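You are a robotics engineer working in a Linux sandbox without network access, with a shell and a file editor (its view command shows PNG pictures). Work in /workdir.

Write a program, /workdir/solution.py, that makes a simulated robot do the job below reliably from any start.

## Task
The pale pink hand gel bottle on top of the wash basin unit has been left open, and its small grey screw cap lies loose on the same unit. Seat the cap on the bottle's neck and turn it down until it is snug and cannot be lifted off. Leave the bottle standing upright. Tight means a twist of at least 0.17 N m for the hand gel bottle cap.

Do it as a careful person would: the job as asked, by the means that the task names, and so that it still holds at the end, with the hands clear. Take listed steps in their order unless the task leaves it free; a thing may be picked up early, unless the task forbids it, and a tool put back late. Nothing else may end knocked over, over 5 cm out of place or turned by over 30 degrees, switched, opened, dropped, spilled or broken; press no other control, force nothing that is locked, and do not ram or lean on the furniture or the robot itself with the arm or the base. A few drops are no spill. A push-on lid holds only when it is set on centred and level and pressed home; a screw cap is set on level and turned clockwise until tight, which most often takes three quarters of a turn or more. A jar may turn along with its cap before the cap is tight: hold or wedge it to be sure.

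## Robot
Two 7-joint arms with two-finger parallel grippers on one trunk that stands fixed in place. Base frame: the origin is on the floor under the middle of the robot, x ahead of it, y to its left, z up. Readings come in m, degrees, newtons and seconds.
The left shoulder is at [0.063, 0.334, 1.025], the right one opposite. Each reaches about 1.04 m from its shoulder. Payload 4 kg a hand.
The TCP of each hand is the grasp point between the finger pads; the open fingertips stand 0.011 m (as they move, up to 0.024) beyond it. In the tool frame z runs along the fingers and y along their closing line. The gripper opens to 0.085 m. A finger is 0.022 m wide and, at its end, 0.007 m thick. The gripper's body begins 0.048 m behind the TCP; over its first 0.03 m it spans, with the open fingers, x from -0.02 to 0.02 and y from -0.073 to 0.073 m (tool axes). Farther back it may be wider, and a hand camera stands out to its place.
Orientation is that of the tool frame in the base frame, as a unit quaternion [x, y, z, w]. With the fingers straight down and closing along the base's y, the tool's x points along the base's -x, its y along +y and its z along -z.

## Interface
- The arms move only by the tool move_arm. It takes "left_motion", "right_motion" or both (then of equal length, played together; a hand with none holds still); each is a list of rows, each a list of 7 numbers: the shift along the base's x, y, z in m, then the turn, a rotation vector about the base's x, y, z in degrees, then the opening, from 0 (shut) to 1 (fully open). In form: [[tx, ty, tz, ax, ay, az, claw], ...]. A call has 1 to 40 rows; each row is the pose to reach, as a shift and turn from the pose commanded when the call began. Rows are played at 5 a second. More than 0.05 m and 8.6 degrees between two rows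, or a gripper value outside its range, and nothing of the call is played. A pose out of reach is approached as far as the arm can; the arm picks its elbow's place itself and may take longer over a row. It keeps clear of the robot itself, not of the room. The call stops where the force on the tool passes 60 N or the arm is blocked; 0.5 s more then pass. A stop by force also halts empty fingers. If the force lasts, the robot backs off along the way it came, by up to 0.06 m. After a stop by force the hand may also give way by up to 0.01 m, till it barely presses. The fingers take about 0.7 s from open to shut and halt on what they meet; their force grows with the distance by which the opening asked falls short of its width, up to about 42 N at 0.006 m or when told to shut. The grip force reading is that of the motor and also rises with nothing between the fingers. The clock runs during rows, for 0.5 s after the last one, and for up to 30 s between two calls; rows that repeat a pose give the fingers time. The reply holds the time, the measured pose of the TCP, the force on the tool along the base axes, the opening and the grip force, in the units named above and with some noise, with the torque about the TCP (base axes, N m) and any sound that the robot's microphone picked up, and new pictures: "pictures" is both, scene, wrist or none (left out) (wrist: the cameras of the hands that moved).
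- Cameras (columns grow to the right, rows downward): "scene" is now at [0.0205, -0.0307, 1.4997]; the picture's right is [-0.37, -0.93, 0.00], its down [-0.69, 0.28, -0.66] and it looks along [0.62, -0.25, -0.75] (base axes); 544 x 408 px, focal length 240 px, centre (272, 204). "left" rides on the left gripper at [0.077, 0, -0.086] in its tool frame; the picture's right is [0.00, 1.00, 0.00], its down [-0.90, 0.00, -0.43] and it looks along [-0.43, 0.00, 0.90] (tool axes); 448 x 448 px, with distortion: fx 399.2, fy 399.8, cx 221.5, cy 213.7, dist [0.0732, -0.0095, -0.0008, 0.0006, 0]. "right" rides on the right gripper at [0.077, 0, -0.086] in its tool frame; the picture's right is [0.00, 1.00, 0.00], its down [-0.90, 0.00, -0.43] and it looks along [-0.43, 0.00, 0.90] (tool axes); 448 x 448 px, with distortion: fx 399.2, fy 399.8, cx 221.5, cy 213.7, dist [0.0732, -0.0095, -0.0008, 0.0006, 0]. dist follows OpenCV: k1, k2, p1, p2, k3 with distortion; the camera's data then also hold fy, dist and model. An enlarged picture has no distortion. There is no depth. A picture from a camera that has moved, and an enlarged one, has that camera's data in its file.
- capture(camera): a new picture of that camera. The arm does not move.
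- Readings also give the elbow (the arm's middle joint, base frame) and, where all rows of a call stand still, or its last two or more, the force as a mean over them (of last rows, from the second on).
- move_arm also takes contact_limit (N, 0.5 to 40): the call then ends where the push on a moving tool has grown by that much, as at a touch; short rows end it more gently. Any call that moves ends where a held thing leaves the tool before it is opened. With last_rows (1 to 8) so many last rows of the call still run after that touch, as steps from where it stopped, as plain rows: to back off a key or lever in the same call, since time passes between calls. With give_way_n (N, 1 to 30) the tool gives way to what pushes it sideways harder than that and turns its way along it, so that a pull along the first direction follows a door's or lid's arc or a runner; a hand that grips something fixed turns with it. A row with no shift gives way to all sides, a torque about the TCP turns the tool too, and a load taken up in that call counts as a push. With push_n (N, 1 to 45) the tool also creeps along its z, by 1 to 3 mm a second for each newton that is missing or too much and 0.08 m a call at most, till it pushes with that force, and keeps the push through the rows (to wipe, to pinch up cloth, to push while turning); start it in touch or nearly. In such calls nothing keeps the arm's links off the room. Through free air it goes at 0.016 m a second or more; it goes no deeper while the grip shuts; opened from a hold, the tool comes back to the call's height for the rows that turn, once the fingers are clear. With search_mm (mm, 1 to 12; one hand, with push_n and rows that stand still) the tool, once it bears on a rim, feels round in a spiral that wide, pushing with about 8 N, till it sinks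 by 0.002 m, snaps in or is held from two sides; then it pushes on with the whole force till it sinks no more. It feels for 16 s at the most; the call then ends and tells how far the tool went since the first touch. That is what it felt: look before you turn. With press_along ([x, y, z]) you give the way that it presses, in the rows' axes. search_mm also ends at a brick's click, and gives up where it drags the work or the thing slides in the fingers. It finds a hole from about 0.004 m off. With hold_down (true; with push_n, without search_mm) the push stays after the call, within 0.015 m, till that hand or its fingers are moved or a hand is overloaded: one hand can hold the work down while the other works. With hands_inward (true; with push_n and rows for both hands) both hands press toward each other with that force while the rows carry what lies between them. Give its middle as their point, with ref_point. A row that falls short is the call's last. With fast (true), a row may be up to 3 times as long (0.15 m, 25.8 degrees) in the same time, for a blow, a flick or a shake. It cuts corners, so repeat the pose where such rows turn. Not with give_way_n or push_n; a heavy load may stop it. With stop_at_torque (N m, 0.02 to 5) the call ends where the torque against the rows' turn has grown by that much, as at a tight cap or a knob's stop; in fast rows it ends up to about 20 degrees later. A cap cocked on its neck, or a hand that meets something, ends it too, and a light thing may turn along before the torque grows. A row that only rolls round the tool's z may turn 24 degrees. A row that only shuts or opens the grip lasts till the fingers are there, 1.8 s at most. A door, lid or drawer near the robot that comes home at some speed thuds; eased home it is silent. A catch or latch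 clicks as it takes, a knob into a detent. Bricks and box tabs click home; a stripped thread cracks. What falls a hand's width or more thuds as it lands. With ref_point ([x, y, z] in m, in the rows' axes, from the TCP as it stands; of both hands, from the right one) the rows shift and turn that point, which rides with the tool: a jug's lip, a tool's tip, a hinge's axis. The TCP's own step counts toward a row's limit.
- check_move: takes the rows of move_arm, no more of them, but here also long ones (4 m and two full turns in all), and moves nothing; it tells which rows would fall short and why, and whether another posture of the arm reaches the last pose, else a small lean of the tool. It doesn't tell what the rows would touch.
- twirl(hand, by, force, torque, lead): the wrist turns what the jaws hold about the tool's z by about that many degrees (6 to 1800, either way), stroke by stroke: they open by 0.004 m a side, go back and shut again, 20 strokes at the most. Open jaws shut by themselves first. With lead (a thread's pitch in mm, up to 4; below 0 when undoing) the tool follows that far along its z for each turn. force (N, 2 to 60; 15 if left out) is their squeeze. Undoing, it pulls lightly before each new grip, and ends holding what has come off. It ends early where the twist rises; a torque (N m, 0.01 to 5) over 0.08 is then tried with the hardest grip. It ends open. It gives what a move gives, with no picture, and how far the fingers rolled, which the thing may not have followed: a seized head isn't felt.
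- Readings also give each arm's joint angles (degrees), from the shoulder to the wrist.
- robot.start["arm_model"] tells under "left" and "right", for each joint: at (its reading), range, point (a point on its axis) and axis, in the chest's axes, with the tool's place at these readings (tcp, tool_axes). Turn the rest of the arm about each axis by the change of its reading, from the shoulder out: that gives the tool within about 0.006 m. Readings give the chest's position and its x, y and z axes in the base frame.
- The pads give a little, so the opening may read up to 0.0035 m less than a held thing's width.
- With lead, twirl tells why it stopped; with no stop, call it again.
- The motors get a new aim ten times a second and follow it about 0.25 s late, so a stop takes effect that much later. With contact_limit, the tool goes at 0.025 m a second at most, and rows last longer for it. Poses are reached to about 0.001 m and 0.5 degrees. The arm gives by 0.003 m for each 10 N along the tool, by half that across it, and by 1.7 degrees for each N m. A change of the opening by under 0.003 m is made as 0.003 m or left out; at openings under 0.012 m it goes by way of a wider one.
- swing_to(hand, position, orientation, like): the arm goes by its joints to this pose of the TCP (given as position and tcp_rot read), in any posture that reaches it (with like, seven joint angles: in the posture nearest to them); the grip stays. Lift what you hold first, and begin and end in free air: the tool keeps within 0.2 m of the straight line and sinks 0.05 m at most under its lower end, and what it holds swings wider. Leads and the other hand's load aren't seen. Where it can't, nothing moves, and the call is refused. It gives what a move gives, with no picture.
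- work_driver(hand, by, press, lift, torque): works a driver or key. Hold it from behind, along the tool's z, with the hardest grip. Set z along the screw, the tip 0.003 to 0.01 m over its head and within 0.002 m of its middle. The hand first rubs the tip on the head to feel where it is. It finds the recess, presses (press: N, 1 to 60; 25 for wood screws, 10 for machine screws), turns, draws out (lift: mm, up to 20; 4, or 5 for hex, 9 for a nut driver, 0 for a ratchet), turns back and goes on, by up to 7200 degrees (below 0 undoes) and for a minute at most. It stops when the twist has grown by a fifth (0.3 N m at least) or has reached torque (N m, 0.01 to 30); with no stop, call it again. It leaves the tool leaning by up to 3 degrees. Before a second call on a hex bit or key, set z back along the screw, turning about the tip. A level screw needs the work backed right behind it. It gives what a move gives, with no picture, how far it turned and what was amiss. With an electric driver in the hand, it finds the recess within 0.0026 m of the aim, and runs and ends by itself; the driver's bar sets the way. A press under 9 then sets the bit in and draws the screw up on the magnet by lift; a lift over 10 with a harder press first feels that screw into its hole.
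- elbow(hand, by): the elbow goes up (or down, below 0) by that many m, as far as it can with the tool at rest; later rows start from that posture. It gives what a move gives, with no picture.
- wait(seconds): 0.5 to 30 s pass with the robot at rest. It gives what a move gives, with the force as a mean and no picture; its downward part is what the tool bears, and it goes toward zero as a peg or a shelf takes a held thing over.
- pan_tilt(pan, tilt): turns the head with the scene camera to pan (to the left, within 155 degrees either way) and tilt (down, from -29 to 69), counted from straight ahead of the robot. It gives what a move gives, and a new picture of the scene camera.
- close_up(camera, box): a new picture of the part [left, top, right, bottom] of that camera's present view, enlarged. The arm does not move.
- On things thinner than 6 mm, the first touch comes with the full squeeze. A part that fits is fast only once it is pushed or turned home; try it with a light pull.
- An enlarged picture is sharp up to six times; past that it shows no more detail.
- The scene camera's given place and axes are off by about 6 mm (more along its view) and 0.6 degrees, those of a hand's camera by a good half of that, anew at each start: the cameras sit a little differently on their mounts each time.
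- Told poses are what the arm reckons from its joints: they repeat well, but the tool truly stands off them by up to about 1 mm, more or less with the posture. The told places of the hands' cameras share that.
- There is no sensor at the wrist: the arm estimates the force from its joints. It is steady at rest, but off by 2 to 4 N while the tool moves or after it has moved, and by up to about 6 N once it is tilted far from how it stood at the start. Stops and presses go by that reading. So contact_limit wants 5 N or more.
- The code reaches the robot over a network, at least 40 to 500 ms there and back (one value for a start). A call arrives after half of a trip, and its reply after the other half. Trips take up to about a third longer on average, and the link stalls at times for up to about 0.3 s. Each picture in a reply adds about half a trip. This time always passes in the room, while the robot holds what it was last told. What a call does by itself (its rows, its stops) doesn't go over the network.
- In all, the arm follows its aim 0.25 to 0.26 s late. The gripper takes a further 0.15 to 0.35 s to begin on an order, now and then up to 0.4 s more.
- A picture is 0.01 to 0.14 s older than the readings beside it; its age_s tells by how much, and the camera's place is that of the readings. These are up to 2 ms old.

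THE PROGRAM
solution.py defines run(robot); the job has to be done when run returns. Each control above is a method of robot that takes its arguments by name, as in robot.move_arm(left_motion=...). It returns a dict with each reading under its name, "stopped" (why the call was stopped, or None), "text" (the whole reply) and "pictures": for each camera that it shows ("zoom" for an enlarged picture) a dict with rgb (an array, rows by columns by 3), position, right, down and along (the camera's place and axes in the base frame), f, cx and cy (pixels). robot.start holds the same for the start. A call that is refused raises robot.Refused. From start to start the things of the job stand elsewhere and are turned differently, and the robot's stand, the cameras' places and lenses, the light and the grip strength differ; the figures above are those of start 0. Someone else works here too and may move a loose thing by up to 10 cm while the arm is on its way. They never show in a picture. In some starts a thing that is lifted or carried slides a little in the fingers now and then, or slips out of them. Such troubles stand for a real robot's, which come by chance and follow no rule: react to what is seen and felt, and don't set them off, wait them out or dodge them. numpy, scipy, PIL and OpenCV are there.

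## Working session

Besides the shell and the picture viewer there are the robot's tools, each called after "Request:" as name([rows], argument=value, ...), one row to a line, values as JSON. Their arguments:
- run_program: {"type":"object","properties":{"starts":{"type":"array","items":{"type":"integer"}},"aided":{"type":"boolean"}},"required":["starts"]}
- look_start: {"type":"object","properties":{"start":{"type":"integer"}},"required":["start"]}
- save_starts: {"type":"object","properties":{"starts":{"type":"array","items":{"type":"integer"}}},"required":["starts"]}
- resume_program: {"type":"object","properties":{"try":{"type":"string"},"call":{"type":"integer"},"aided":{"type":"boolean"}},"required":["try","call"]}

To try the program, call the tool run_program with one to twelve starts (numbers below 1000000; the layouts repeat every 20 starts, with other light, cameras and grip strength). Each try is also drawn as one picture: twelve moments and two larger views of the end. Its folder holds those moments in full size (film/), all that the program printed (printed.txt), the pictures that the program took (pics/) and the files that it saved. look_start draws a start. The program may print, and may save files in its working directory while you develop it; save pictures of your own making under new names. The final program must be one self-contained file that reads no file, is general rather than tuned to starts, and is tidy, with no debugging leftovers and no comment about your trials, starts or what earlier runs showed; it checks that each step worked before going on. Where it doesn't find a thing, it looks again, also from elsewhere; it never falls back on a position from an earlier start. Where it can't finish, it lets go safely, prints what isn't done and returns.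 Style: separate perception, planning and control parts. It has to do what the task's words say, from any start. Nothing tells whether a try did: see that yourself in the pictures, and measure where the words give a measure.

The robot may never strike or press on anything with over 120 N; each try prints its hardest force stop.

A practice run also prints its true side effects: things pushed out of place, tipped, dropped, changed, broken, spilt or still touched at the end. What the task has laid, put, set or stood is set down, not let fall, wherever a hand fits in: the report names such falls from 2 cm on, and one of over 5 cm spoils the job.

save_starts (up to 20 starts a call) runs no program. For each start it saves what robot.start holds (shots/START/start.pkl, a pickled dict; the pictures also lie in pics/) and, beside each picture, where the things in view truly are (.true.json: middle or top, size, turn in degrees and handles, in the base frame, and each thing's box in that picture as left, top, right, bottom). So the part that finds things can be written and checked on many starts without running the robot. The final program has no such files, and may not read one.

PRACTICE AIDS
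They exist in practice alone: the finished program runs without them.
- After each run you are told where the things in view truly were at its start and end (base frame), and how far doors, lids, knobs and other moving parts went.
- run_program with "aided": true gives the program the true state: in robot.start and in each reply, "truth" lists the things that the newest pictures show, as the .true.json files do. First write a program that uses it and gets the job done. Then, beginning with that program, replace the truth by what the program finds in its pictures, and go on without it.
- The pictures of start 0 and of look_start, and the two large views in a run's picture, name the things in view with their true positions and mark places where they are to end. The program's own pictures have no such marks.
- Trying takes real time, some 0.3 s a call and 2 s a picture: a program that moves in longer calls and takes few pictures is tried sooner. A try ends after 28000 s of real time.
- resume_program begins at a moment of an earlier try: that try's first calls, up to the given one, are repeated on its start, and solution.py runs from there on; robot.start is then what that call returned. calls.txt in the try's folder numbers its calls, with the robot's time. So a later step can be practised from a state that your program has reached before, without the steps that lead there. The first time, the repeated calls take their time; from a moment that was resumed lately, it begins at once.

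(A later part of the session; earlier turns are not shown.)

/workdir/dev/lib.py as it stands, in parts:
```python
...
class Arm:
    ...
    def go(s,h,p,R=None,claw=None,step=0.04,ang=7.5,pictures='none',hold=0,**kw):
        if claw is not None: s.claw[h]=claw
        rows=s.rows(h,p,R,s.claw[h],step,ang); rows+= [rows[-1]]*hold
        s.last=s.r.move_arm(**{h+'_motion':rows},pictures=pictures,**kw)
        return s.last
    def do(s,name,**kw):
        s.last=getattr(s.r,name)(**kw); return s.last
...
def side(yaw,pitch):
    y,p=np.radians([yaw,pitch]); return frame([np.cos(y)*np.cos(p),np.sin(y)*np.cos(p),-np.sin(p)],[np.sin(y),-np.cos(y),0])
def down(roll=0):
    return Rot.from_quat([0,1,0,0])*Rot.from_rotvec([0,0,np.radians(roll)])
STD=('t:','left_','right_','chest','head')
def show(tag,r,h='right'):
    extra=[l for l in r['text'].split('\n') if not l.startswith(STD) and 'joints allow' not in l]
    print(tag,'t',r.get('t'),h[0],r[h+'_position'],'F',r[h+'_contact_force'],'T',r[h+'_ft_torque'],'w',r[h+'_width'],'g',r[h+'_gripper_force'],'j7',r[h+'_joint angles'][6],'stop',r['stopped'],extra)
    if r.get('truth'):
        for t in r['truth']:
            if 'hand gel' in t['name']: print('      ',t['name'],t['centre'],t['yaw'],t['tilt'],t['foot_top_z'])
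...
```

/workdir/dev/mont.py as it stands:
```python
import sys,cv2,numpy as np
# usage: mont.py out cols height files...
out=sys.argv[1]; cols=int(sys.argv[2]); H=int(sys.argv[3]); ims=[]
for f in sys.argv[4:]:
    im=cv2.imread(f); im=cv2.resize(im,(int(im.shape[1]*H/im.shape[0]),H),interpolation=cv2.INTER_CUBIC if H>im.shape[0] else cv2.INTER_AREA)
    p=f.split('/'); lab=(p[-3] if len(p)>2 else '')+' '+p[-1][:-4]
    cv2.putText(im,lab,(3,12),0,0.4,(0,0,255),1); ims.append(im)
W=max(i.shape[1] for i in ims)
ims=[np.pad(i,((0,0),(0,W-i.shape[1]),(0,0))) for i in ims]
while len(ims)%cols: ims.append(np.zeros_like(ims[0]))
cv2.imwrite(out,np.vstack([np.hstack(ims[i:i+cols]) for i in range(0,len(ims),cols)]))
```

Request:
run_program(starts=[0], aided=true)

```text
start 0: the program ran to its end; ended at 68 s after 46 calls; force stops 0; side effects: sanitiser is still touched; sanitiser/cap is still touched; picture: runs/004_start0/film.png
truly, at the start (base frame, m): hand gel bottle middle [0.622, -0.045, 0.894], turned 80.0 degrees; hand gel bottle cap middle [0.52, -0.055, 0.836], turned 180.0 degrees
truly, at the end (base frame, m): hand gel bottle middle [0.621, -0.046, 0.895], turned 73.0 degrees; hand gel bottle cap middle [0.621, -0.046, 0.957], turned -130.0 degrees; night oil bottle middle [0.865, -0.059, 0.884], turned -80.0 degrees; nail brush middle [0.875, -0.149, 0.841], turned -100.0 degrees; electric toothbrush middle [0.93, -0.124, 0.96], turned -110.0 degrees; mop middle [0.839, 0.177, 0.792], turned 179.0 degrees; toothbrush beaker middle [0.915, -0.219, 0.881], turned -90.0 degrees; toothpaste tube middle [0.931, -0.231, 0.924], turned -90.0 degrees; hand towel middle [0.952, 0.148, 0.69], its own corners [[0.956, 0.28, 0.479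], [0.951, 0.016, 0.477], [0.954, 0.002, 0.442], [0.954, 0.278, 0.438]], 6% lying open; basin plug middle [0.615, -0.452, 0.73], turned 180.0 degrees
truly, parts that move: hot basin tap turns from 0 (shut) to 150 (open) degrees: 0 at the start, 0 to 0 on the way, 0 at the end; washing machine start button slides from 0 (shut) to 2 (open) mm: -0 at the start, -0 to -0 on the way, -0 at the end; yellow toothbrush button slides from 0 (shut) to 3 (open) mm: -0 at the start, -0 to -0 on the way, -0 at the end
top None []
       hand gel bottle [0.621, -0.045, 0.895] 78.0 1 [0.828, 0.962]
       hand gel bottle cap [0.621, -0.046, 0.958] -39.0 1 [0.95, 0.966]
turn17 t 60.3 r [0.6201, -0.044, 0.9801] F [-3.3, 2.1, 5.1] T [-0.19, -0.09, 0.07] w 0.0305 g 24.1 j7 -75.8 stop None []
       hand gel bottle [0.621, -0.045, 0.895] 78.0 0 [0.828, 0.961]
       hand gel bottle cap [0.621, -0.046, 0.957] -52.0 0 [0.949, 0.966]
turn18 t 61.5 r [0.6202, -0.0441, 0.9799] F [-3.3, 3.0, 3.6] T [-0.36, -0.19, 0.07] w 0.0305 g 24.9 j7 -87.9 stop None []
       hand gel bottle [0.621, -0.045, 0.895] 78.0 0 [0.828, 0.961]
       hand gel bottle cap [0.621, -0.046, 0.957] -65.0 0 [0.949, 0.965]
turn19 t 62.7 r [0.6204, -0.0438, 0.9796] F [-1.1, 0.5, 6.3] T [-0.14, 0.16, 0.08] w 0.0305 g 24.2 j7 -99.9 stop None []
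       hand gel bottle [0.621, -0.045, 0.895] 78.0 0 [0.828, 0.961]
       hand gel bottle cap [0.621, -0.046, 0.957] -78.0 0 [0.949, 0.965]
cap t 62.7 l [0.622, -0.0452, 0.8857] F [1.0, 0.0, -0.5] T [0.0, -0.16, -0.16] w 0.0564 g 4.7 j7 8.8 stop None []
       hand gel bottle [0.621, -0.045, 0.895] 78.0 0 [0.828, 0.961]
       hand gel bottle cap [0.621, -0.046, 0.957] -78.0 0 [0.949, 0.965]
turn20 t 64.3 r [0.6204, -0.0441, 0.9794] F [-0.2, 1.0, 5.0] T [0.04, 0.19, 0.06] w 0.0305 g 24.1 j7 -111.9 stop None []
       hand gel bottle [0.62, -0.046, 0.895] 78.0 0 [0.828, 0.961]
       hand gel bottle cap [0.621, -0.046, 0.957] -91.0 1 [0.949, 0.965]
turn21 t 65.5 r [0.6206, -0.0438, 0.9793] F [-0.1, 1.8, 4.1] T [-0.09, 0.13, 0.13] w 0.0305 g 23.7 j7 -124.0 stop None []
       hand gel bottle [0.62, -0.045, 0.895] 78.0 0 [0.828, 0.961]
       hand gel bottle cap [0.62, -0.046, 0.957] -104.0 0 [0.949, 0.965]
turn22 t 66.6 r [0.621, -0.0435, 0.979] F [1.0, 1.8, 5.4] T [-0.12, 0.26, 0.21] w 0.0305 g 24.1 j7 -136.2 stop None []
       hand gel bottle [0.621, -0.045, 0.895] 77.0 0 [0.828, 0.961]
       hand gel bottle cap [0.62, -0.045, 0.957] -117.0 0 [0.949, 0.965]
turn23 t 67.8 r [0.6219, -0.0439, 0.979] F [1.4, 0.5, 6.1] T [-0.16, 0.14, 0.34] w 0.0305 g 24.1 j7 -148.2 stop None []
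       hand gel bottle [0.621, -0.046, 0.895] 73.0 0 [0.828, 0.961]
       hand gel bottle cap [0.621, -0.046, 0.957] -130.0 0 [0.948, 0.965]
cap t 67.8 l [0.6212, -0.0455, 0.8856] F [-0.8, -0.2, -0.5] T [-0.06, -0.24, -0.27] w 0.0564 g 6.7 j7 8.3 stop None []
       hand gel bottle [0.621, -0.046, 0.895] 73.0 0 [0.828, 0.961]
       hand gel bottle cap [0.621, -0.046, 0.957] -130.0 0 [0.949, 0.965]
```

```bash
cd /workdir; d=$(ls -d runs/* | tail -1); echo $d; cat $d/printed.txt; ls $d/pics/*.png | xargs -n1 basename | tr '\n' ' '
```

```text
runs/004_start0
sw t 9.2 l [0.5004, 0.0006, 1.1002] F [1.2, 0.2, -2.6] T [-0.12, -0.52, 0.06] w 0.0853 g 0.1 j7 23.0 stop None []
       hand gel bottle [0.622, -0.045, 0.894] 80.0 0 [0.828, 0.961]
       hand gel bottle cap [0.52, -0.055, 0.836] 180.0 0 [0.828, 0.844]
park t 11.0 l [0.3997, 0.1189, 1.0001] F [0.2, 0.8, -1.0] T [0.07, -0.1, -0.08] w 0.0853 g 0.0 j7 0.7 stop None []
       hand gel bottle [0.622, -0.045, 0.894] 80.0 0 [0.828, 0.961]
       hand gel bottle cap [0.52, -0.055, 0.836] 180.0 0 [0.828, 0.844]
[83.3, 38.2, 2.0, 141.2, -91.2, -81.2, 0.7] [0.0959, 0.072, 1.355]
above t 13.5 r [0.5201, -0.0551, 0.9999] F [0.2, 1.7, -1.2] T [-0.27, 0.03, 0.09] w 0.0513 g 0.1 j7 130.3 stop None []
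       hand gel bottle [0.622, -0.045, 0.894] 80.0 0 [0.828, 0.961]
       hand gel bottle cap [0.52, -0.055, 0.836] 180.0 0 [0.828, 0.844]
above t 15.1 r [0.5196, -0.0545, 0.9001] F [-0.5, -0.2, 0.1] T [0.05, -0.06, 0.08] w 0.0513 g 0.1 j7 126.4 stop None []
       hand gel bottle [0.622, -0.045, 0.894] 80.0 0 [0.828, 0.961]
       hand gel bottle cap [0.52, -0.055, 0.836] 180.0 0 [0.828, 0.844]
at t 17.8 r [0.5199, -0.0553, 0.8564] F [-0.9, 0.5, 4.9] T [-0.33, 0.12, 0.19] w 0.0516 g 1.8 j7 124.6 stop None []
       hand gel bottle [0.622, -0.045, 0.894] 80.0 0 [0.828, 0.961]
       hand gel bottle cap [0.52, -0.055, 0.836] 180.0 0 [0.828, 0.844]
grip t 19.9 r [0.5224, -0.0562, 0.8586] F [-1.4, -4.3, 14.7] T [-0.34, 0.25, 0.09] w 0.0305 g 24.2 j7 124.6 stop None []
       hand gel bottle [0.622, -0.045, 0.894] 80.0 0 [0.828, 0.961]
       hand gel bottle cap [0.521, -0.057, 0.836] 178.0 0 [0.828, 0.844]
lift t 22.9 r [0.5181, -0.0539, 1.0325] F [-0.1, 0.6, -0.9] T [-0.18, -0.05, 0.14] w 0.0305 g 24.0 j7 131.9 stop None []
       hand gel bottle [0.622, -0.045, 0.894] 80.0 0 [0.828, 0.961]
       hand gel bottle cap [0.516, -0.054, 1.01] 179.0 1 [1.002, 1.018]
over t 25.1 r [0.622, -0.0444, 1.0396] F [-0.5, 0.4, -0.6] T [-0.16, 0.01, -0.04] w 0.0305 g 24.2 j7 142.8 stop None []
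       hand gel bottle [0.622, -0.045, 0.894] 80.0 0 [0.828, 0.961]
       hand gel bottle cap [0.621, -0.045, 1.017] 179.0 0 [1.009, 1.025]
pre t 27.1 l [0.5018, -0.0448, 0.8999] F [-0.8, 0.7, 0.1] T [-0.12, 0.04, -0.09] w 0.0853 g 0.0 j7 6.6 stop None []
       hand gel bottle [0.622, -0.045, 0.894] 80.0 0 [0.828, 0.961]
       hand gel bottle cap [0.62, -0.045, 1.017] 179.0 0 [1.009, 1.025]
around t 29.8 l [0.6217, -0.0447, 0.8846] F [0.4, 1.7, 0.1] T [-0.19, 0.08, -0.09] w 0.0853 g 0.1 j7 8.4 stop None []
       hand gel bottle [0.622, -0.045, 0.894] 80.0 0 [0.828, 0.961]
       hand gel bottle cap [0.621, -0.045, 1.017] 179.0 0 [1.009, 1.025]
hold t 31.4 l [0.6221, -0.0452, 0.8851] F [-0.3, 1.9, -0.5] T [-0.15, 0.02, -0.16] w 0.0559 g 3.1 j7 8.6 stop None []
       hand gel bottle [0.622, -0.045, 0.895] 80.0 0 [0.828, 0.961]
       hand gel bottle cap [0.62, -0.045, 1.017] 179.0 0 [1.009, 1.025]
hover t 33.6 r [0.6218, -0.0448, 0.9946] F [-0.7, 0.1, -1.2] T [-0.13, -0.12, 0.05] w 0.0305 g 24.1 j7 140.6 stop None []
       hand gel bottle [0.622, -0.046, 0.895] 80.0 0 [0.828, 0.961]
       hand gel bottle cap [0.62, -0.045, 0.972] 179.0 0 [0.964, 0.98]
touch t 35.7 r [0.6218, -0.045, 0.9916] F [-0.6, 1.0, 0.3] T [-0.29, -0.08, 0.07] w 0.0305 g 24.5 j7 140.5 stop stopped in row 4 (right hand): the force on the tool changed by as much as was asked; the commanded pose now lies on the row's line, as far along as the tool got ["stopped in row 4 (right hand): the force on the tool changed by as much as was asked; the commanded pose now lies on the row's line, as far along as the tool got"]
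       hand gel bottle [0.622, -0.046, 0.895] 80.0 0 [0.828, 0.961]
       hand gel bottle cap [0.621, -0.046, 0.969] 179.0 0 [0.961, 0.977]
cap t 35.7 r [0.6218, -0.045, 0.9916] F [-0.6, 1.0, 0.3] T [-0.29, -0.08, 0.07] w 0.0305 g 24.5 j7 140.5 stop stopped in row 4 (right hand): the force on the tool changed by as much as was asked; the commanded pose now lies on the row's line, as far along as the tool got ["stopped in row 4 (right hand): the force on the tool changed by as much as was asked; the commanded pose now lies on the row's line, as far along as the tool got"]
       hand gel bottle [0.622, -0.046, 0.895] 80.0 0 [0.828, 0.961]
       hand gel bottle cap [0.621, -0.045, 0.969] 179.0 0 [0.961, 0.977]
turn0 t 37.3 r [0.6221, -0.0447, 0.9917] F [0.9, 2.9, 5.5] T [-0.56, -0.09, 0.1] w 0.0305 g 23.9 j7 128.3 stop None []
       hand gel bottle [0.622, -0.046, 0.895] 80.0 0 [0.828, 0.961]
       hand gel bottle cap [0.621, -0.045, 0.969] 166.0 0 [0.961, 0.977]
turn1 t 39.2 r [0.622, -0.0452, 0.9869] F [0.4, 2.0, -1.2] T [-0.36, -0.08, 0.06] w 0.0305 g 24.3 j7 115.9 stop None []
       hand gel bottle [0.622, -0.045, 0.895] 80.0 0 [0.828, 0.961]
       hand gel bottle cap [0.621, -0.045, 0.964] 153.0 0 [0.956, 0.972]
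turn2 t 40.5 r [0.6212, -0.0453, 0.982] F [-0.3, 1.7, -0.4] T [-0.28, 0.01, 0.08] w 0.0305 g 23.9 j7 106.1 stop stopped in row 2 (left hand): the held thing left the tool; the commanded pose is now the measured one ['stopped in row 2 (left hand): the held thing left the tool; the commanded pose is now the measured one']
       hand gel bottle [0.62, -0.045, 0.895] 78.0 0 [0.828, 0.961]
       hand gel bottle cap [0.62, -0.045, 0.96] 143.0 0 [0.952, 0.968]
turn3 t 42.7 r [0.6211, -0.0457, 0.9818] F [0.1, -0.4, 1.0] T [0.01, -0.06, 0.13] w 0.0305 g 24.0 j7 94.0 stop stopped in row 2 (left hand): the held thing left the tool; the commanded pose is now the measured one ['stopped in row 2 (left hand): the held thing left the tool; the commanded pose is now the measured one']
       hand gel bottle [0.62, -0.045, 0.895] 78.0 0 [0.828, 0.961]
       hand gel bottle cap [0.62, -0.045, 0.959] 130.0 0 [0.951, 0.967]
cap t 42.7 l [0.6219, -0.045, 0.8856] F [0.1, 1.3, -1.1] T [-0.09, -0.15, -0.16] w 0.0564 g 3.5 j7 8.7 stop stopped in row 2 (left hand): the held thing left the tool; the commanded pose is now the measured one ['stopped in row 2 (left hand): the held thing left the tool; the commanded pose is now the measured one']
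       hand gel bottle [0.62, -0.045, 0.895] 78.0 0 [0.828, 0.961]
       hand gel bottle cap [0.62, -0.045, 0.959] 130.0 0 [0.951, 0.967]
turn4 t 44.3 r [0.6208, -0.0459, 0.9817] F [-0.6, -1.7, 6.1] T [-0.05, 0.25, 0.17] w 0.0305 g 24.3 j7 81.7 stop None []
       hand gel bottle [0.62, -0.045, 0.895] 78.0 0 [0.828, 0.961]
       hand gel bottle cap [0.62, -0.045, 0.959] 117.0 0 [0.951, 0.967]
turn5 t 45.4 r [0.6208, -0.0457, 0.9816] F [-1.8, -2.6, 6.0] T [-0.08, 0.04, 0.26] w 0.0305 g 24.1 j7 69.7 stop None []
       hand gel bottle [0.62, -0.045, 0.895] 78.0 0 [0.828, 0.961]
       hand gel bottle cap [0.62, -0.045, 0.959] 104.0 0 [0.951, 0.967]
turn6 t 46.6 r [0.6206, -0.0457, 0.9815] F [-0.1, -0.9, 6.4] T [-0.25, 0.31, 0.16] w 0.0305 g 24.0 j7 57.3 stop None []
       hand gel bottle [0.62, -0.045, 0.895] 78.0 0 [0.828, 0.961]
       hand gel bottle cap [0.621, -0.045, 0.959] 91.0 0 [0.951, 0.967]
turn7 t 47.8 r [0.6202, -0.0457, 0.9813] F [-2.1, -1.4, 5.6] T [-0.06, 0.11, 0.02] w 0.0305 g 23.7 j7 45.2 stop None []
       hand gel bottle [0.621, -0.045, 0.895] 78.0 0 [0.828, 0.961]
       hand gel bottle cap [0.621, -0.045, 0.959] 78.0 0 [0.951, 0.967]
cap t 47.8 l [0.622, -0.0448, 0.8857] F [1.6, 1.8, -1.1] T [-0.11, -0.22, -0.15] w 0.0564 g 4.8 j7 8.6 stop None []
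       hand gel bottle [0.62, -0.045, 0.895] 78.0 0 [0.828, 0.961]
       hand gel bottle cap [0.621, -0.045, 0.959] 78.0 0 [0.951, 0.967]
turn8 t 49.3 r [0.6201, -0.0457, 0.9812] F [-2.9, 1.0, 4.7] T [-0.22, 0.28, 0.03] w 0.0305 g 23.9 j7 33.4 stop None []
       hand gel bottle [0.621, -0.045, 0.895] 78.0 0 [0.828, 0.961]
       hand gel bottle cap [0.621, -0.045, 0.959] 65.0 0 [0.951, 0.967]
turn9 t 50.4 r [0.6201, -0.0455, 0.9811] F [-1.8, -0.5, 5.9] T [-0.14, 0.33, 0.12] w 0.0305 g 24.7 j7 21.2 stop None []
       hand gel bottle [0.621, -0.045, 0.895] 78.0 0 [0.828, 0.961]
       hand gel bottle cap [0.621, -0.045, 0.959] 52.0 0 [0.951, 0.967]
turn10 t 51.5 r [0.6197, -0.0454, 0.9809] F [-2.0, -1.0, 3.4] T [-0.03, 0.18, 0.19] w 0.0305 g 24.2 j7 8.9 stop None []
       hand gel bottle [0.621, -0.045, 0.895] 78.0 0 [0.828, 0.961]
       hand gel bottle cap [0.621, -0.045, 0.958] 39.0 0 [0.95, 0.967]
turn11 t 52.7 r [0.6199, -0.0452, 0.9808] F [-4.2, 0.0, 7.7] T [-0.24, 0.18, 0.08] w 0.0305 g 24.5 j7 -3.0 stop None []
       hand gel bottle [0.621, -0.045, 0.895] 78.0 1 [0.828, 0.962]
       hand gel bottle cap [0.622, -0.045, 0.958] 26.0 0 [0.95, 0.967]
cap t 52.7 l [0.6223, -0.0449, 0.8858] F [2.4, 1.7, -0.5] T [-0.07, -0.14, -0.14] w 0.0564 g 4.7 j7 8.7 stop None []
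       hand gel bottle [0.621, -0.045, 0.895] 78.0 1 [0.828, 0.962]
       hand gel bottle cap [0.622, -0.045, 0.958] 26.0 0 [0.95, 0.967]
turn12 t 54.2 r [0.6202, -0.0447, 0.9807] F [-2.6, -1.6, 5.9] T [0.05, 0.11, 0.08] w 0.0305 g 24.3 j7 -15.1 stop None []
       hand gel bottle [0.621, -0.045, 0.895] 78.0 1 [0.828, 0.962]
       hand gel bottle cap [0.622, -0.045, 0.958] 13.0 1 [0.95, 0.966]
turn13 t 55.4 r [0.6202, -0.0446, 0.9805] F [-2.8, 0.4, 6.0] T [-0.37, -0.15, 0.23] w 0.0305 g 23.9 j7 -27.6 stop None []
       hand gel bottle [0.621, -0.045, 0.895] 78.0 1 [0.828, 0.962]
       hand gel bottle cap [0.622, -0.045, 0.958] 0.0 1 [0.95, 0.966]
turn14 t 56.5 r [0.6201, -0.0443, 0.9804] F [-0.6, -0.1, 4.7] T [-0.25, 0.18, 0.2] w 0.0305 g 24.3 j7 -39.4 stop None []
       hand gel bottle [0.621, -0.045, 0.895] 78.0 1 [0.828, 0.962]
       hand gel bottle cap [0.622, -0.045, 0.958] -13.0 1 [0.95, 0.966]
turn15 t 57.7 r [0.6203, -0.0442, 0.9804] F [-3.5, 1.7, 5.8] T [-0.24, -0.11, 0.08] w 0.0305 g 24.0 j7 -51.6 stop None []
       hand gel bottle [0.621, -0.045, 0.895] 78.0 1 [0.828, 0.962]
       hand gel bottle cap [0.622, -0.045, 0.958] -26.0 1 [0.95, 0.966]
cap t 57.7 l [0.6224, -0.045, 0.8858] F [2.3, 0.9, -0.1] T [0.05, -0.12, -0.17] w 0.0564 g 5.1 j7 8.7 stop None []
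       hand gel bottle [0.621, -0.045, 0.895] 78.0 1 [0.828, 0.962]
       hand gel bottle cap [0.622, -0.045, 0.958] -26.0 1 [0.95, 0.966]
turn16 t 59.2 r [0.6201, -0.0444, 0.9803] F [-3.2, -0.1, 6.1] T [-0.2, 0.04, 0.13] w 0.0305 g 24.0 j7 -63.7 stop None []
       hand gel bottle [0.621, -0.045, 0.895] 78.0 1 [0.828, 0.962]
       hand gel bottle cap [0.621, -0.046, 0.958] -39.0 1 [0.95, 0.966]
turn17 t 60.3 r [0.6201, -0.044, 0.9801] F [-3.3, 2.1, 5.1] T [-0.19, -0.09, 0.07] w 0.0305 g 24.1 j7 -75.8 stop None []
       hand gel bottle [0.621, -0.045, 0.895] 78.0 0 [0.828, 0.961]
       hand gel bottle cap [0.621, -0.046, 0.957] -52.0 0 [0.949, 0.966]
turn18 t 61.5 r [0.6202, -0.0441, 0.9799] F [-3.3, 3.0, 3.6] T [-0.36, -0.19, 0.07] w 0.0305 g 24.9 j7 -87.9 stop None []
       hand gel bottle [0.621, -0.045, 0.895] 78.0 0 [0.828, 0.961]
       hand gel bottle cap [0.621, -0.046, 0.957] -65.0 0 [0.949, 0.965]
turn19 t 62.7 r [0.6204, -0.0438, 0.9796] F [-1.1, 0.5, 6.3] T [-0.14, 0.16, 0.08] w 0.0305 g 24.2 j7 -99.9 stop None []
       hand gel bottle [0.621, -0.045, 0.895] 78.0 0 [0.828, 0.961]
       hand gel bottle cap [0.621, -0.046, 0.957] -78.0 0 [0.949, 0.965]
cap t 62.7 l [0.622, -0.0452, 0.8857] F [1.0, 0.0, -0.5] T [0.0, -0.16, -0.16] w 0.0564 g 4.7 j7 8.8 stop None []
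       hand gel bottle [0.621, -0.045, 0.895] 78.0 0 [0.828, 0.961]
       hand gel bottle cap [0.621, -0.046, 0.957] -78.0 0 [0.949, 0.965]
turn20 t 64.3 r [0.6204, -0.0441, 0.9794] F [-0.2, 1.0, 5.0] T [0.04, 0.19, 0.06] w 0.0305 g 24.1 j7 -111.9 stop None []
       hand gel bottle [0.62, -0.046, 0.895] 78.0 0 [0.828, 0.961]
       hand gel bottle cap [0.621, -0.046, 0.957] -91.0 1 [0.949, 0.965]
turn21 t 65.5 r [0.6206, -0.0438, 0.9793] F [-0.1, 1.8, 4.1] T [-0.09, 0.13, 0.13] w 0.0305 g 23.7 j7 -124.0 stop None []
       hand gel bottle [0.62, -0.045, 0.895] 78.0 0 [0.828, 0.961]
       hand gel bottle cap [0.62, -0.046, 0.957] -104.0 0 [0.949, 0.965]
turn22 t 66.6 r [0.621, -0.0435, 0.979] F [1.0, 1.8, 5.4] T [-0.12, 0.26, 0.21] w 0.0305 g 24.1 j7 -136.2 stop None []
       hand gel bottle [0.621, -0.045, 0.895] 77.0 0 [0.828, 0.961]
       hand gel bottle cap [0.62, -0.045, 0.957] -117.0 0 [0.949, 0.965]
turn23 t 67.8 r [0.6219, -0.0439, 0.979] F [1.4, 0.5, 6.1] T [-0.16, 0.14, 0.34] w 0.0305 g 24.1 j7 -148.2 stop None []
       hand gel bottle [0.621, -0.046, 0.895] 73.0 0 [0.828, 0.961]
       hand gel bottle cap [0.621, -0.046, 0.957] -130.0 0 [0.948, 0.965]
cap t 67.8 l [0.6212, -0.0455, 0.8856] F [-0.8, -0.2, -0.5] T [-0.06, -0.24, -0.27] w 0.0564 g 6.7 j7 8.3 stop None []
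       hand gel bottle [0.621, -0.046, 0.895] 73.0 0 [0.828, 0.961]
       hand gel bottle cap [0.621, -0.046, 0.957] -130.0 0 [0.949, 0.965]
000_left.png 000_right.png 000_scene.png 005_right.png 005_scene.png 006_right.png 007_right.png 008_right.png 010_right.png 011_right.png 013_left.png 014_left.png 015_left.png 015_scene.png 016_right.png 017_left.png 018_right.png 019_left.png 026_left.png 032_left.png 037_left.png 043_left.png 049_left.png 055_left.png 
```

```bash
cd /workdir; d=runs/004_start0/pics; python3 dev/mont.py dev/m.png 4 400 $d/005_right.png $d/006_right.png $d/007_right.png $d/008_right.png $d/010_right.png $d/011_right.png $d/013_left.png $d/015_left.png $d/016_right.png $d/017_left.png $d/026_left.png $d/055_left.png
```

```text
(no output)
```

View /workdir/dev/m.png

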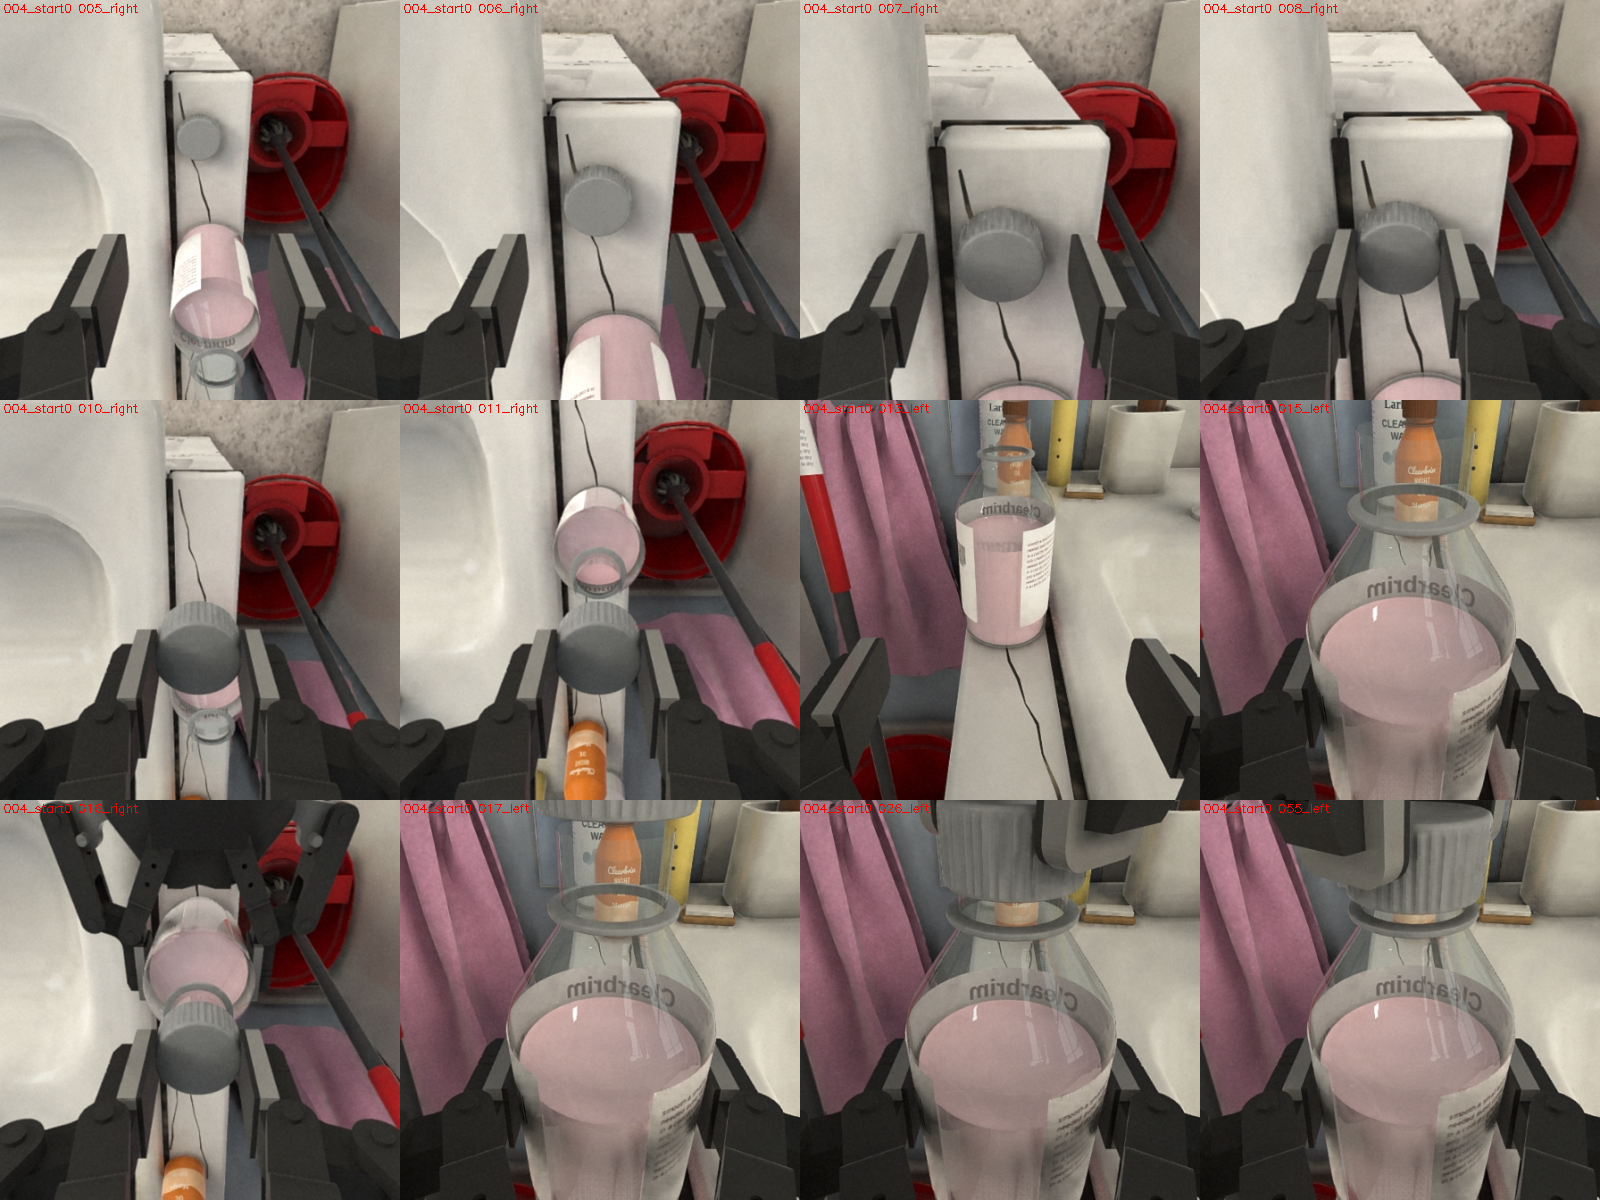

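```bash
cd /workdir; sed -n 10,22p runs/004_start0/calls.txt; cat > dev/e4.py <<'E'
def run(robot):
    a=Arm(robot); a.claw={'left':0.65,'right':0.3}
    show('start',a.last)
    for w in (0.052,0.049):
        r=a.do('move_arm',left_motion=[[0,0,0,0,0,0,w/0.085]]*3,pictures='none'); show('hold',r,'left')
    r=a.do('move_arm',right_motion=[[0,0,-0.003*k,0,0,0,0.3] for k in range(1,8)],contact_limit=8,pictures='none'); show('down',r)
    r=a.do('move_arm',right_motion=[[0,0,0,0,0,0,0.3]]*5,push_n=8,search_mm=4,pictures='none'); show('search',r)
    r=a.do('twirl',hand='right',by=720,lead=3.2,force=20,torque=0.25); show('twirl',r); print(r['text'])
    q=robot.capture(camera='left'); show('cap',dict(a.last,truth=q['truth']),'left')
    r=a.do('move_arm',right_motion=[[0,0,0,0,0,0,0.0]]*3,pictures='none'); show('grip',r)
    for k in range(22):
        r=a.do('move_arm',right_motion=[[0,0,0,0,0,-3,0.0]]*4,pictures='none'); show('turn%d'%k,dict(r,truth=None)); print('       ',r['left_ft_torque'],[t['yaw'] for t in r['truth'] if 'hand gel' in t['name']])
    q=robot.capture(camera='left'); show('cap',dict(a.last,truth=q['truth']),'left')
E
cat dev/lib.py dev/e4.py > solution.py
```

```text
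10 27.1 s move_arm
11 29.8 s move_arm
12 31.4 s move_arm
13 33.6 s move_arm
14 34.0 s capture
15 35.7 s move_arm
16 36.0 s capture
17 37.3 s move_arm
18 39.2 s move_arm
19 40.5 s move_arm
20 42.7 s move_arm
21 42.9 s capture
22 44.3 s move_arm
```

Request:
resume_program(try="runs/004_start0", call=15, aided=true)

```text
start 0: the program ran to its end; ended at 104 s after 30 calls; force stops 0; side effects: sanitiser is still touched; sanitiser/cap is still touched; picture: runs/005_start0/film.png
truly, at the start (base frame, m): hand gel bottle middle [0.622, -0.045, 0.894], turned 80.0 degrees; hand gel bottle cap middle [0.52, -0.055, 0.836], turned 180.0 degrees
truly, at the end (base frame, m): hand gel bottle middle [0.622, -0.045, 0.895], turned 78.0 degrees; hand gel bottle cap middle [0.622, -0.044, 0.957], turned -94.0 degrees; night oil bottle middle [0.865, -0.059, 0.884], turned -80.0 degrees; nail brush middle [0.875, -0.149, 0.841], turned -100.0 degrees; electric toothbrush middle [0.93, -0.124, 0.96], turned -110.0 degrees; mop middle [0.839, 0.177, 0.792], turned 179.0 degrees; toothbrush beaker middle [0.915, -0.219, 0.881], turned -90.0 degrees; toothpaste tube middle [0.931, -0.231, 0.924], turned -90.0 degrees; hand towel middle [0.952, 0.148, 0.69], its own corners [[0.956, 0.28, 0.479], [0.951, 0.016, 0.477], [0.954, 0.002, 0.442], [0.954, 0.278, 0.438]], 6% lying open; basin plug middle [0.615, -0.452, 0.73], turned 180.0 degrees
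truly, parts that move: hot basin tap turns from 0 (shut) to 150 (open) degrees: 0 at the start, 0 to 0 on the way, 0 at the end; washing machine start button slides from 0 (shut) to 2 (open) mm: -0 at the start, -0 to -0 on the way, -0 at the end; yellow toothbrush button slides from 0 (shut) to 3 (open) mm: -0 at the start, -0 to -0 on the way, -0 at the end
w 0.0305 g 41.9 j7 -77.7 stop None []
        [-0.24, -0.13, -1.3] [78.0, -95.0]
turn9 t 84.5 r [0.6226, -0.0432, 0.9796] F [-0.7, -4.0, 0.6] T [0.08, 0.14, 1.0] w 0.0305 g 41.8 j7 -80.7 stop None []
        [-0.23, -0.13, -1.32] [78.0, -94.0]
turn10 t 86.0 r [0.6227, -0.0437, 0.9796] F [-0.4, -2.8, 0.4] T [-0.05, 0.11, 0.9] w 0.0305 g 41.5 j7 -83.6 stop None []
        [-0.19, -0.15, -1.25] [78.0, -94.0]
turn11 t 87.6 r [0.6226, -0.0435, 0.9796] F [-1.2, -2.4, 0.4] T [-0.2, -0.13, 0.77] w 0.0305 g 41.8 j7 -86.9 stop None []
        [-0.23, -0.18, -1.1] [78.0, -94.0]
turn12 t 89.1 r [0.6225, -0.0433, 0.9796] F [-2.0, -1.0, -0.1] T [-0.19, -0.06, 0.71] w 0.03 g 41.4 j7 -89.5 stop None []
        [-0.2, -0.18, -1.11] [78.0, -94.0]
turn13 t 90.7 r [0.6224, -0.0435, 0.9795] F [-1.7, -0.4, -1.3] T [-0.34, -0.08, 0.87] w 0.03 g 42.4 j7 -91.9 stop None []
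        [-0.13, -0.2, -1.22] [78.0, -94.0]
turn14 t 92.2 r [0.6227, -0.0436, 0.9796] F [-2.7, -4.4, -1.4] T [0.17, -0.09, 1.12] w 0.0305 g 42.1 j7 -94.5 stop None []
        [-0.25, -0.17, -1.35] [78.0, -95.0]
turn15 t 93.8 r [0.6228, -0.0434, 0.9796] F [-2.3, -2.5, -0.8] T [-0.13, -0.04, 1.17] w 0.0305 g 42.3 j7 -97.1 stop None []
        [-0.29, -0.22, -1.47] [77.0, -95.0]
turn16 t 95.3 r [0.6226, -0.0431, 0.9795] F [-0.3, -3.2, -1.3] T [-0.07, 0.1, 1.06] w 0.0305 g 41.6 j7 -100.0 stop None []
        [-0.21, -0.16, -1.37] [77.0, -95.0]
turn17 t 96.9 r [0.6224, -0.043, 0.9796] F [-0.5, -1.3, -0.2] T [-0.06, 0.06, 1.04] w 0.0305 g 41.8 j7 -103.1 stop None []
        [-0.08, -0.21, -1.33] [77.0, -95.0]
turn18 t 98.5 r [0.6223, -0.0429, 0.9795] F [-1.5, 0.0, -0.4] T [-0.02, -0.17, 0.98] w 0.0305 g 41.8 j7 -105.8 stop None []
        [-0.04, -0.24, -1.28] [78.0, -95.0]
turn19 t 100.1 r [0.6222, -0.0429, 0.9796] F [0.4, -2.3, -0.6] T [0.24, 0.12, 0.97] w 0.0305 g 41.8 j7 -108.8 stop None []
        [-0.06, -0.25, -1.26] [78.0, -95.0]
turn20 t 101.7 r [0.6222, -0.043, 0.9796] F [0.2, -0.1, 0.7] T [-0.16, 0.09, 0.99] w 0.0305 g 41.7 j7 -111.4 stop None []
        [-0.09, -0.25, -1.26] [78.0, -95.0]
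turn21 t 103.2 r [0.6222, -0.043, 0.9796] F [-2.3, -1.3, 0.2] T [0.13, -0.38, 0.86] w 0.0305 g 42.0 j7 -114.5 stop None []
        [-0.09, -0.25, -1.17] [78.0, -95.0]
cap t 103.2 l [0.622, -0.0443, 0.8849] F [4.1, 2.7, -1.4] T [-0.09, -0.25, -1.17] w 0.0548 g 31.0 j7 6.8 stop None []
       hand gel bottle [0.622, -0.045, 0.895] 78.0 0 [0.828, 0.961]
       hand gel bottle cap [0.622, -0.044, 0.957] -95.0 0 [0.949, 0.965]
```

```bash
cd /workdir; grep -v '^left_\|^right_\|^chest' runs/005_start0/printed.txt | head -62 | cut -c1-600
```

```text
start t 35.7 r [0.6222, -0.045, 0.9916] F [-0.6, 1.0, 0.3] T [-0.29, -0.08, 0.07] w 0.0305 g 24.3 j7 140.5 stop stopped in row 4 (right hand): the force on the tool changed by as much as was asked; the commanded pose now lies on the row's line, as far along as the tool got ["stopped in row 4 (right hand): the force on the tool changed by as much as was asked; the commanded pose now lies on the row's line, as far along as the tool got"]
       hand gel bottle [0.622, -0.046, 0.895] 80.0 0 [0.828, 0.961]
       hand gel bottle cap [0.621, -0.046, 0.969] 179.0 0 [0.961, 0.977]
hold t 37.5 l [0.622, -0.0451, 0.8849] F [-0.8, 2.1, 0.0] T [-0.17, 0.05, -0.18] w 0.0551 g 18.2 j7 8.6 stop None []
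       hand gel bottle [0.622, -0.046, 0.895] 80.0 0 [0.828, 0.961]
       hand gel bottle cap [0.621, -0.045, 0.969] 179.0 0 [0.961, 0.977]
hold t 39.3 l [0.6218, -0.0452, 0.8849] F [-0.7, 1.9, 0.0] T [-0.17, 0.07, -0.18] w 0.0543 g 30.9 j7 8.5 stop None []
       hand gel bottle [0.622, -0.046, 0.895] 80.0 0 [0.828, 0.961]
       hand gel bottle cap [0.621, -0.045, 0.969] 179.0 0 [0.961, 0.977]
down t 40.8 r [0.6222, -0.0448, 0.9916] F [0.7, 1.7, 0.1] T [-0.3, 0.1, 0.09] w 0.0305 g 23.8 j7 140.6 stop stopped in row 4 (right hand): the force on the tool changed by as much as was asked; the commanded pose now lies on the row's line, as far along as the tool got ["stopped in row 4 (right hand): the force on the tool changed by as much as was asked; the commanded pose now lies on the row's line, as far along as the tool got"]
       hand gel bottle [0.622, -0.046, 0.895] 80.0 0 [0.828, 0.961]
       hand gel bottle cap [0.621, -0.045, 0.969] 179.0 0 [0.961, 0.977]
search t 47.8 r [0.6235, -0.0429, 0.9823] F [-0.3, 0.2, -0.3] T [-0.09, -0.12, 0.08] w 0.0305 g 24.0 j7 140.1 stop stopped in row 5 (right hand): it sank and bears again, or is held from two sides; the commanded pose is now the measured one ['the right tool went since the first touch: [0.0015, 0.0018, -0.0093]', 'stopped in row 5 (right hand): it sank and bears again, or is held from two sides; the commanded pose is now the measured one']
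       hand gel bottle [0.622, -0.044, 0.895] 80.0 0 [0.828, 0.961]
       hand gel bottle cap [0.622, -0.044, 0.96] 179.0 1 [0.951, 0.968]
twirl t 66.8 r [0.6226, -0.043, 0.9794] F [-1.3, 0.6, -0.8] T [-0.08, -0.12, 0.07] w 0.0451 g 0.1 j7 -54.3 stop the twist at the wrist rose to the torque asked for ['fingers rolled: 248.0', 'strokes: 3', 'stopped: the twist at the wrist rose to the torque asked for']
       hand gel bottle [0.622, -0.044, 0.895] 80.0 0 [0.828, 0.961]
       hand gel bottle cap [0.622, -0.044, 0.957] -89.0 0 [0.949, 0.965]
t: 66.8
head pan, tilt: [-21.8, 48.4]
fingers rolled: 248.0
strokes: 3
stopped: the twist at the wrist rose to the torque asked for
cap t 66.8 l [0.6219, -0.044, 0.8849] F [2.1, 1.5, -1.9] T [0.02, -0.26, -0.27] w 0.0543 g 30.3 j7 8.4 stop the twist at the wrist rose to the torque asked for ['fingers rolled: 248.0', 'strokes: 3', 'stopped: the twist at the wrist rose to the torque asked for']
       hand gel bottle [0.622, -0.044, 0.895] 80.0 0 [0.828, 0.961]
       hand gel bottle cap [0.622, -0.044, 0.957] -89.0 0 [0.949, 0.965]
grip t 68.8 r [0.6226, -0.043, 0.9795] F [-1.2, 0.8, -0.8] T [-0.14, -0.08, 0.07] w 0.0305 g 42.0 j7 -54.3 stop None []
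       hand gel bottle [0.622, -0.044, 0.895] 80.0 0 [0.828, 0.961]
       hand gel bottle cap [0.622, -0.044, 0.957] -89.0 0 [0.949, 0.965]
turn0 t 70.4 r [0.6225, -0.0431, 0.9795] F [-0.3, 0.7, 1.1] T [-0.07, 0.02, 0.28] w 0.0305 g 41.3 j7 -56.5 stop None []
        [0.03, -0.19, -0.53] [80.0, -92.0]
turn1 t 71.9 r [0.6227, -0.0432, 0.9795] F [-0.3, -0.5, -0.5] T [-0.23, 0.11, 0.87] w 0.0305 g 41.8 j7 -58.4 stop None []
        [-0.13, -0.11, -1.15] [79.0, -94.0]
turn2 t 73.5 r [0.6228, -0.0434, 0.9795] F [0.3, -0.2, -0.1] T [-0.18, 0.08, 0.91] w 0.0305 g 41.4 j7 -61.1 stop None []
        [-0.14, -0.17, -1.17] [79.0, -94.0]
turn3 t 75.1 r [0.6234, -0.0433, 0.9796] F [0.6, -2.5, 0.2] T [-0.1, 0.22, 0.81] w 0.0305 g 41.7 j7 -64.2 stop None []
        [-0.26, -0.14, -0.97] [79.0, -93.0]
turn4 t 76.7 r [0.6224, -0.0434, 0.9798] F [0.6, -1.0, 0.3] T [-0.18, 0.02, 0.95] w 0.0305 g 42.3 j7 -66.9 stop None []
        [-0.16, -0.15, -1.08] [79.0, -94.0]
turn5 t 78.3 r [0.6226, -0.0435, 0.9798] F [1.4, -1.0, -1.8] T [-0.18, 0.14, 1.11] w 0.0305 g 42.1 j7 -69.5 stop None []
        [-0.18, -0.15, -1.13] [78.0, -94.0]
turn6 t 79.9 r [0.6229, -0.0433, 0.9798] F [-0.1, -1.9, -1.2] T [-0.2, 0.11, 1.16] w 0.0305 g 41.7 j7 -72.2 stop None []
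        [-0.26, -0.09, -1.2] [78.0, -94.0]
turn7 t 81.4 r [0.6225, -0.0435, 0.9798] F [-0.5, -1.9, -2.1] T [-0.25, 0.03, 1.12] w 0.0305 g 41.9 j7 -74.8 stop None []
        [-0.15, -0.11, -1.29] [78.0, -95.0]
turn8 t 83.0 r [0.6229, -0.0435, 0.9796] F [-2.0, -2.8, -0.4] T [-0.18, -0.2, 1.07] w 0.0305 g 41.9 j7 -77.7 stop None []
        [-0.24, -0.13, -1.3] [78.0, -95.0]
turn9 t 84.5 r [0.6226, -0.0432, 0.9796] F [-0.7, -4.0, 0.6] T [0.08, 0.14, 1.0] w 0.0305 g 41.8 j7 -80.7 stop None []
        [-0.23, -0.13, -1.32] [78.0, -94.0]
turn10 t 86.0 r [0.6227, -0.0437, 0.9796] F [-0.4, -2.8, 0.4] T [-0.05, 0.11, 0.9] w 0.0305 g 41.5 j7 -83.6 stop None []
        [-0.19, -0.15, -1.25] [78.0, -94.0]
turn11 t 87.6 r [0.6226, -0.0435, 0.9796] F [-1.2, -2.4, 0.4] T [-0.2, -0.13, 0.77] w 0.0305 g 41.8 j7 -86.9 stop None []
        [-0.23, -0.18, -1.1] [78.0, -94.0]
turn12 t 89.1 r [0.6225, -0.0433, 0.9796] F [-2.0, -1.0, -0.1] T [-0.19, -0.06, 0.71] w 0.03 g 41.4 j7 -89.5 stop None []
        [-0.2, -0.18, -1.11] [78.0, -94.0]
turn13 t 90.7 r [0.6224, -0.0435, 0.9795] F [-1.7, -0.4, -1.3] T [-0.34, -0.08, 0.87] w 0.03 g 42.4 j7 -91.9 stop None []
        [-0.13, -0.2, -1.22] [78.0, -94.0]
turn14 t 92.2 r [0.6227, -0.0436, 0.9796] F [-2.7, -4.4, -1.4] T [0.17, -0.09, 1.12] w 0.0305 g 42.1 j7 -94.5 stop None []
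        [-0.25, -0.17, -1.35] [78.0, -95.0]
turn15 t 93.8 r [0.6228, -0.0434, 0.9796] F [-2.3, -2.5, -0.8] T [-0.13, -0.04, 1.17] w 0.0305 g 42.3 j7 -97.1 stop None []
        [-0.29, -0.22, -1.47] [77.0, -95.0]
turn16 t 95.3 r [0.6226, -0.0431, 0.9795] F [-0.3, -3.2, -1.3] T [-0.07, 0.1, 1.06] w 0.0305 g 41.6 j7 -100.0 stop None []
```

```bash
cd /workdir; cat > dev/e5.py <<'E'
def run(robot):
    a=Arm(robot); DATA=[]; S={}
    def upd(r):
        if r.get('truth'):
            for t in r['truth']:
                if 'hand gel' in t['name']: S['cap' if 'cap' in t['name'] else 'bottle']=t
    def keep(tag,r):
        upd(r)
        for cam,p in r['pictures'].items():
            DATA.append(dict(tag=tag,cam=cam,pic=p,truth=dict(S),state={k:v for k,v in a.last.items() if k.startswith(('left_','right_'))}))
    def log(tag,r,h='right'):
        keep(tag,r); c=S['cap']; b=S['bottle']
        ex=[l for l in r['text'].split('\n') if not l.startswith(STD) and 'joints allow' not in l and not l.startswith('stopped')]
        rel=np.round((np.array(c['centre'])-r['right_position'])*1000,1)
        print(f"{tag:8s} t{r['t']:5.1f} {h[0]}{r[h+'_position']} F{r[h+'_contact_force']} Tz{r[h+'_ft_torque'][2]} w{r[h+'_width']} g{r[h+'_gripper_force']} | cap {c['centre']} y{c['yaw']} t{c['tilt']} rel{rel.tolist() if abs(rel).max()<50 else ''} | b {b['centre']} y{b['yaw']} t{b['tilt']} |",(r['stopped'] or '')[:90],ex or '')
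    C=lambda:np.array(S['cap']['centre']); B=lambda:np.array(S['bottle']['centre'])
    try:
        log('start',robot.start)
        r=a.go('right',[0.40,-0.30,1.18],down())
        r=a.do('swing_to',hand='left',position=[0.36,0.10,1.18],orientation=down().as_quat().tolist(),like=[36,9,0,72,0,99,143]); log('ready',r,'left')
        r=a.do('swing_to',hand='left',position=[0.50,0.0,1.10],orientation=side(-22,15).as_quat().tolist(),like=[55,13,9,132,-30,-42,16]); log('swing',r,'left')
        r=a.go('left',[0.38,0.10,0.97],side(10,8),pictures='both'); log('park',r,'left'); print(r['left_joint angles'],r['left_elbow'])
        r=a.go('right',[0.48,-0.08,1.15],down(),pictures='wrist'); log('survey',r)
        r=a.go('right',[0.58,0.02,1.13],down(),pictures='wrist'); log('survey2',r)
        c=C(); r=a.go('right',[c[0]+0.02,c[1],1.01],down(),0.6,pictures='wrist'); log('above',r)
        c=C(); r=a.go('right',[c[0],c[1],c[2]+0.065],down(),pictures='wrist'); log('near',r)
        for k in range(3):
            if np.linalg.norm(C()-c)<0.003: break
            r=a.go('right',[c[0],c[1],1.01],down()); c=C(); a.go('right',[c[0],c[1],1.01],down()); r=a.go('right',[c[0],c[1],c[2]+0.065],down(),pictures='wrist'); log('near',r)
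        r=a.go('right',[c[0],c[1],c[2]+0.035],down(),0.045/0.085); 
        r=a.go('right',[c[0],c[1],c[2]+0.005],down(),step=0.003,contact_limit=6); log('touch',r)
        r=a.do('move_arm',right_motion=[[0,0,0.0025,0,0,0,0.045/0.085]],pictures='none')
        a.claw['right']=0.0
        r=a.do('move_arm',right_motion=[[0,0,0,0,0,0,0.0]]*2,pictures='wrist'); log('grip',r)
        for z in (0.87,0.90,0.95,1.0,1.04):
            r=a.go('right',[c[0],c[1],z],down(),step=0.02); log('lift',r)
        b=B(); r=a.go('right',[b[0],b[1],1.04],down(),step=0.02,pictures='wrist'); log('over',r)
        R=side(0,6)
        b=B(); r=a.go('left',[b[0]-0.10,b[1],0.91],R,pictures='wrist'); log('pre',r,'left')
        b=B(); r=a.go('left',[b[0]-0.06,b[1],0.895],R,pictures='wrist'); log('pre2',r,'left')
        b=B(); r=a.go('left',[b[0],b[1],0.895],R,step=0.015); log('around',r,'left')
        a.claw['left']=0.051/0.085
        r=a.do('move_arm',left_motion=[[0,0,0,0,0,0,a.claw['left']]]*2,pictures='wrist'); log('hold',r,'left')
        if r['right_width']<0.02: return
        off=C()-r['right_position']; b=B()
        r=a.go('right',np.r_[b[:2],1.015]-off,down(),step=0.01,pictures='wrist'); log('high',r)
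        off=C()-r['right_position']
        r=a.go('right',np.r_[b[:2],0.973]-off,down(),step=0.01,pictures='wrist'); log('hover',r)
        keep('hover',robot.capture(camera='left'))
        r=a.do('move_arm',right_motion=[[0,0,-0.002*k,0,0,0,0] for k in range(1,10)],contact_limit=6,pictures='none'); log('down',r)
        r=a.do('move_arm',right_motion=[[0,0,0,0,0,0,0]]*5,push_n=8,search_mm=4,pictures='none'); log('search',r)
        keep('seated',robot.capture(camera='left'))
        r=a.do('twirl',hand='right',by=720,lead=3.7,force=20,torque=0.4); log('twirl',r)
        keep('tight',robot.capture(camera='left'))
        r=a.do('move_arm',right_motion=[[0,0,0.015*k,0,0,0,0.7] for k in range(1,5)],pictures='wrist'); log('up',r)
        keep('free',robot.capture(camera='left'))
        r=a.do('move_arm',left_motion=[[0,0,0,0,0,0,1]]*2,pictures='none')
        r=a.go('left',[b[0]-0.12,b[1],0.91],R,1.0,pictures='wrist'); log('end',r,'left')
    finally:
        pickle.dump(DATA,open('data.pkl','wb'))
E
cat dev/lib.py dev/e5.py > solution.py
```

```text
(no output)
```

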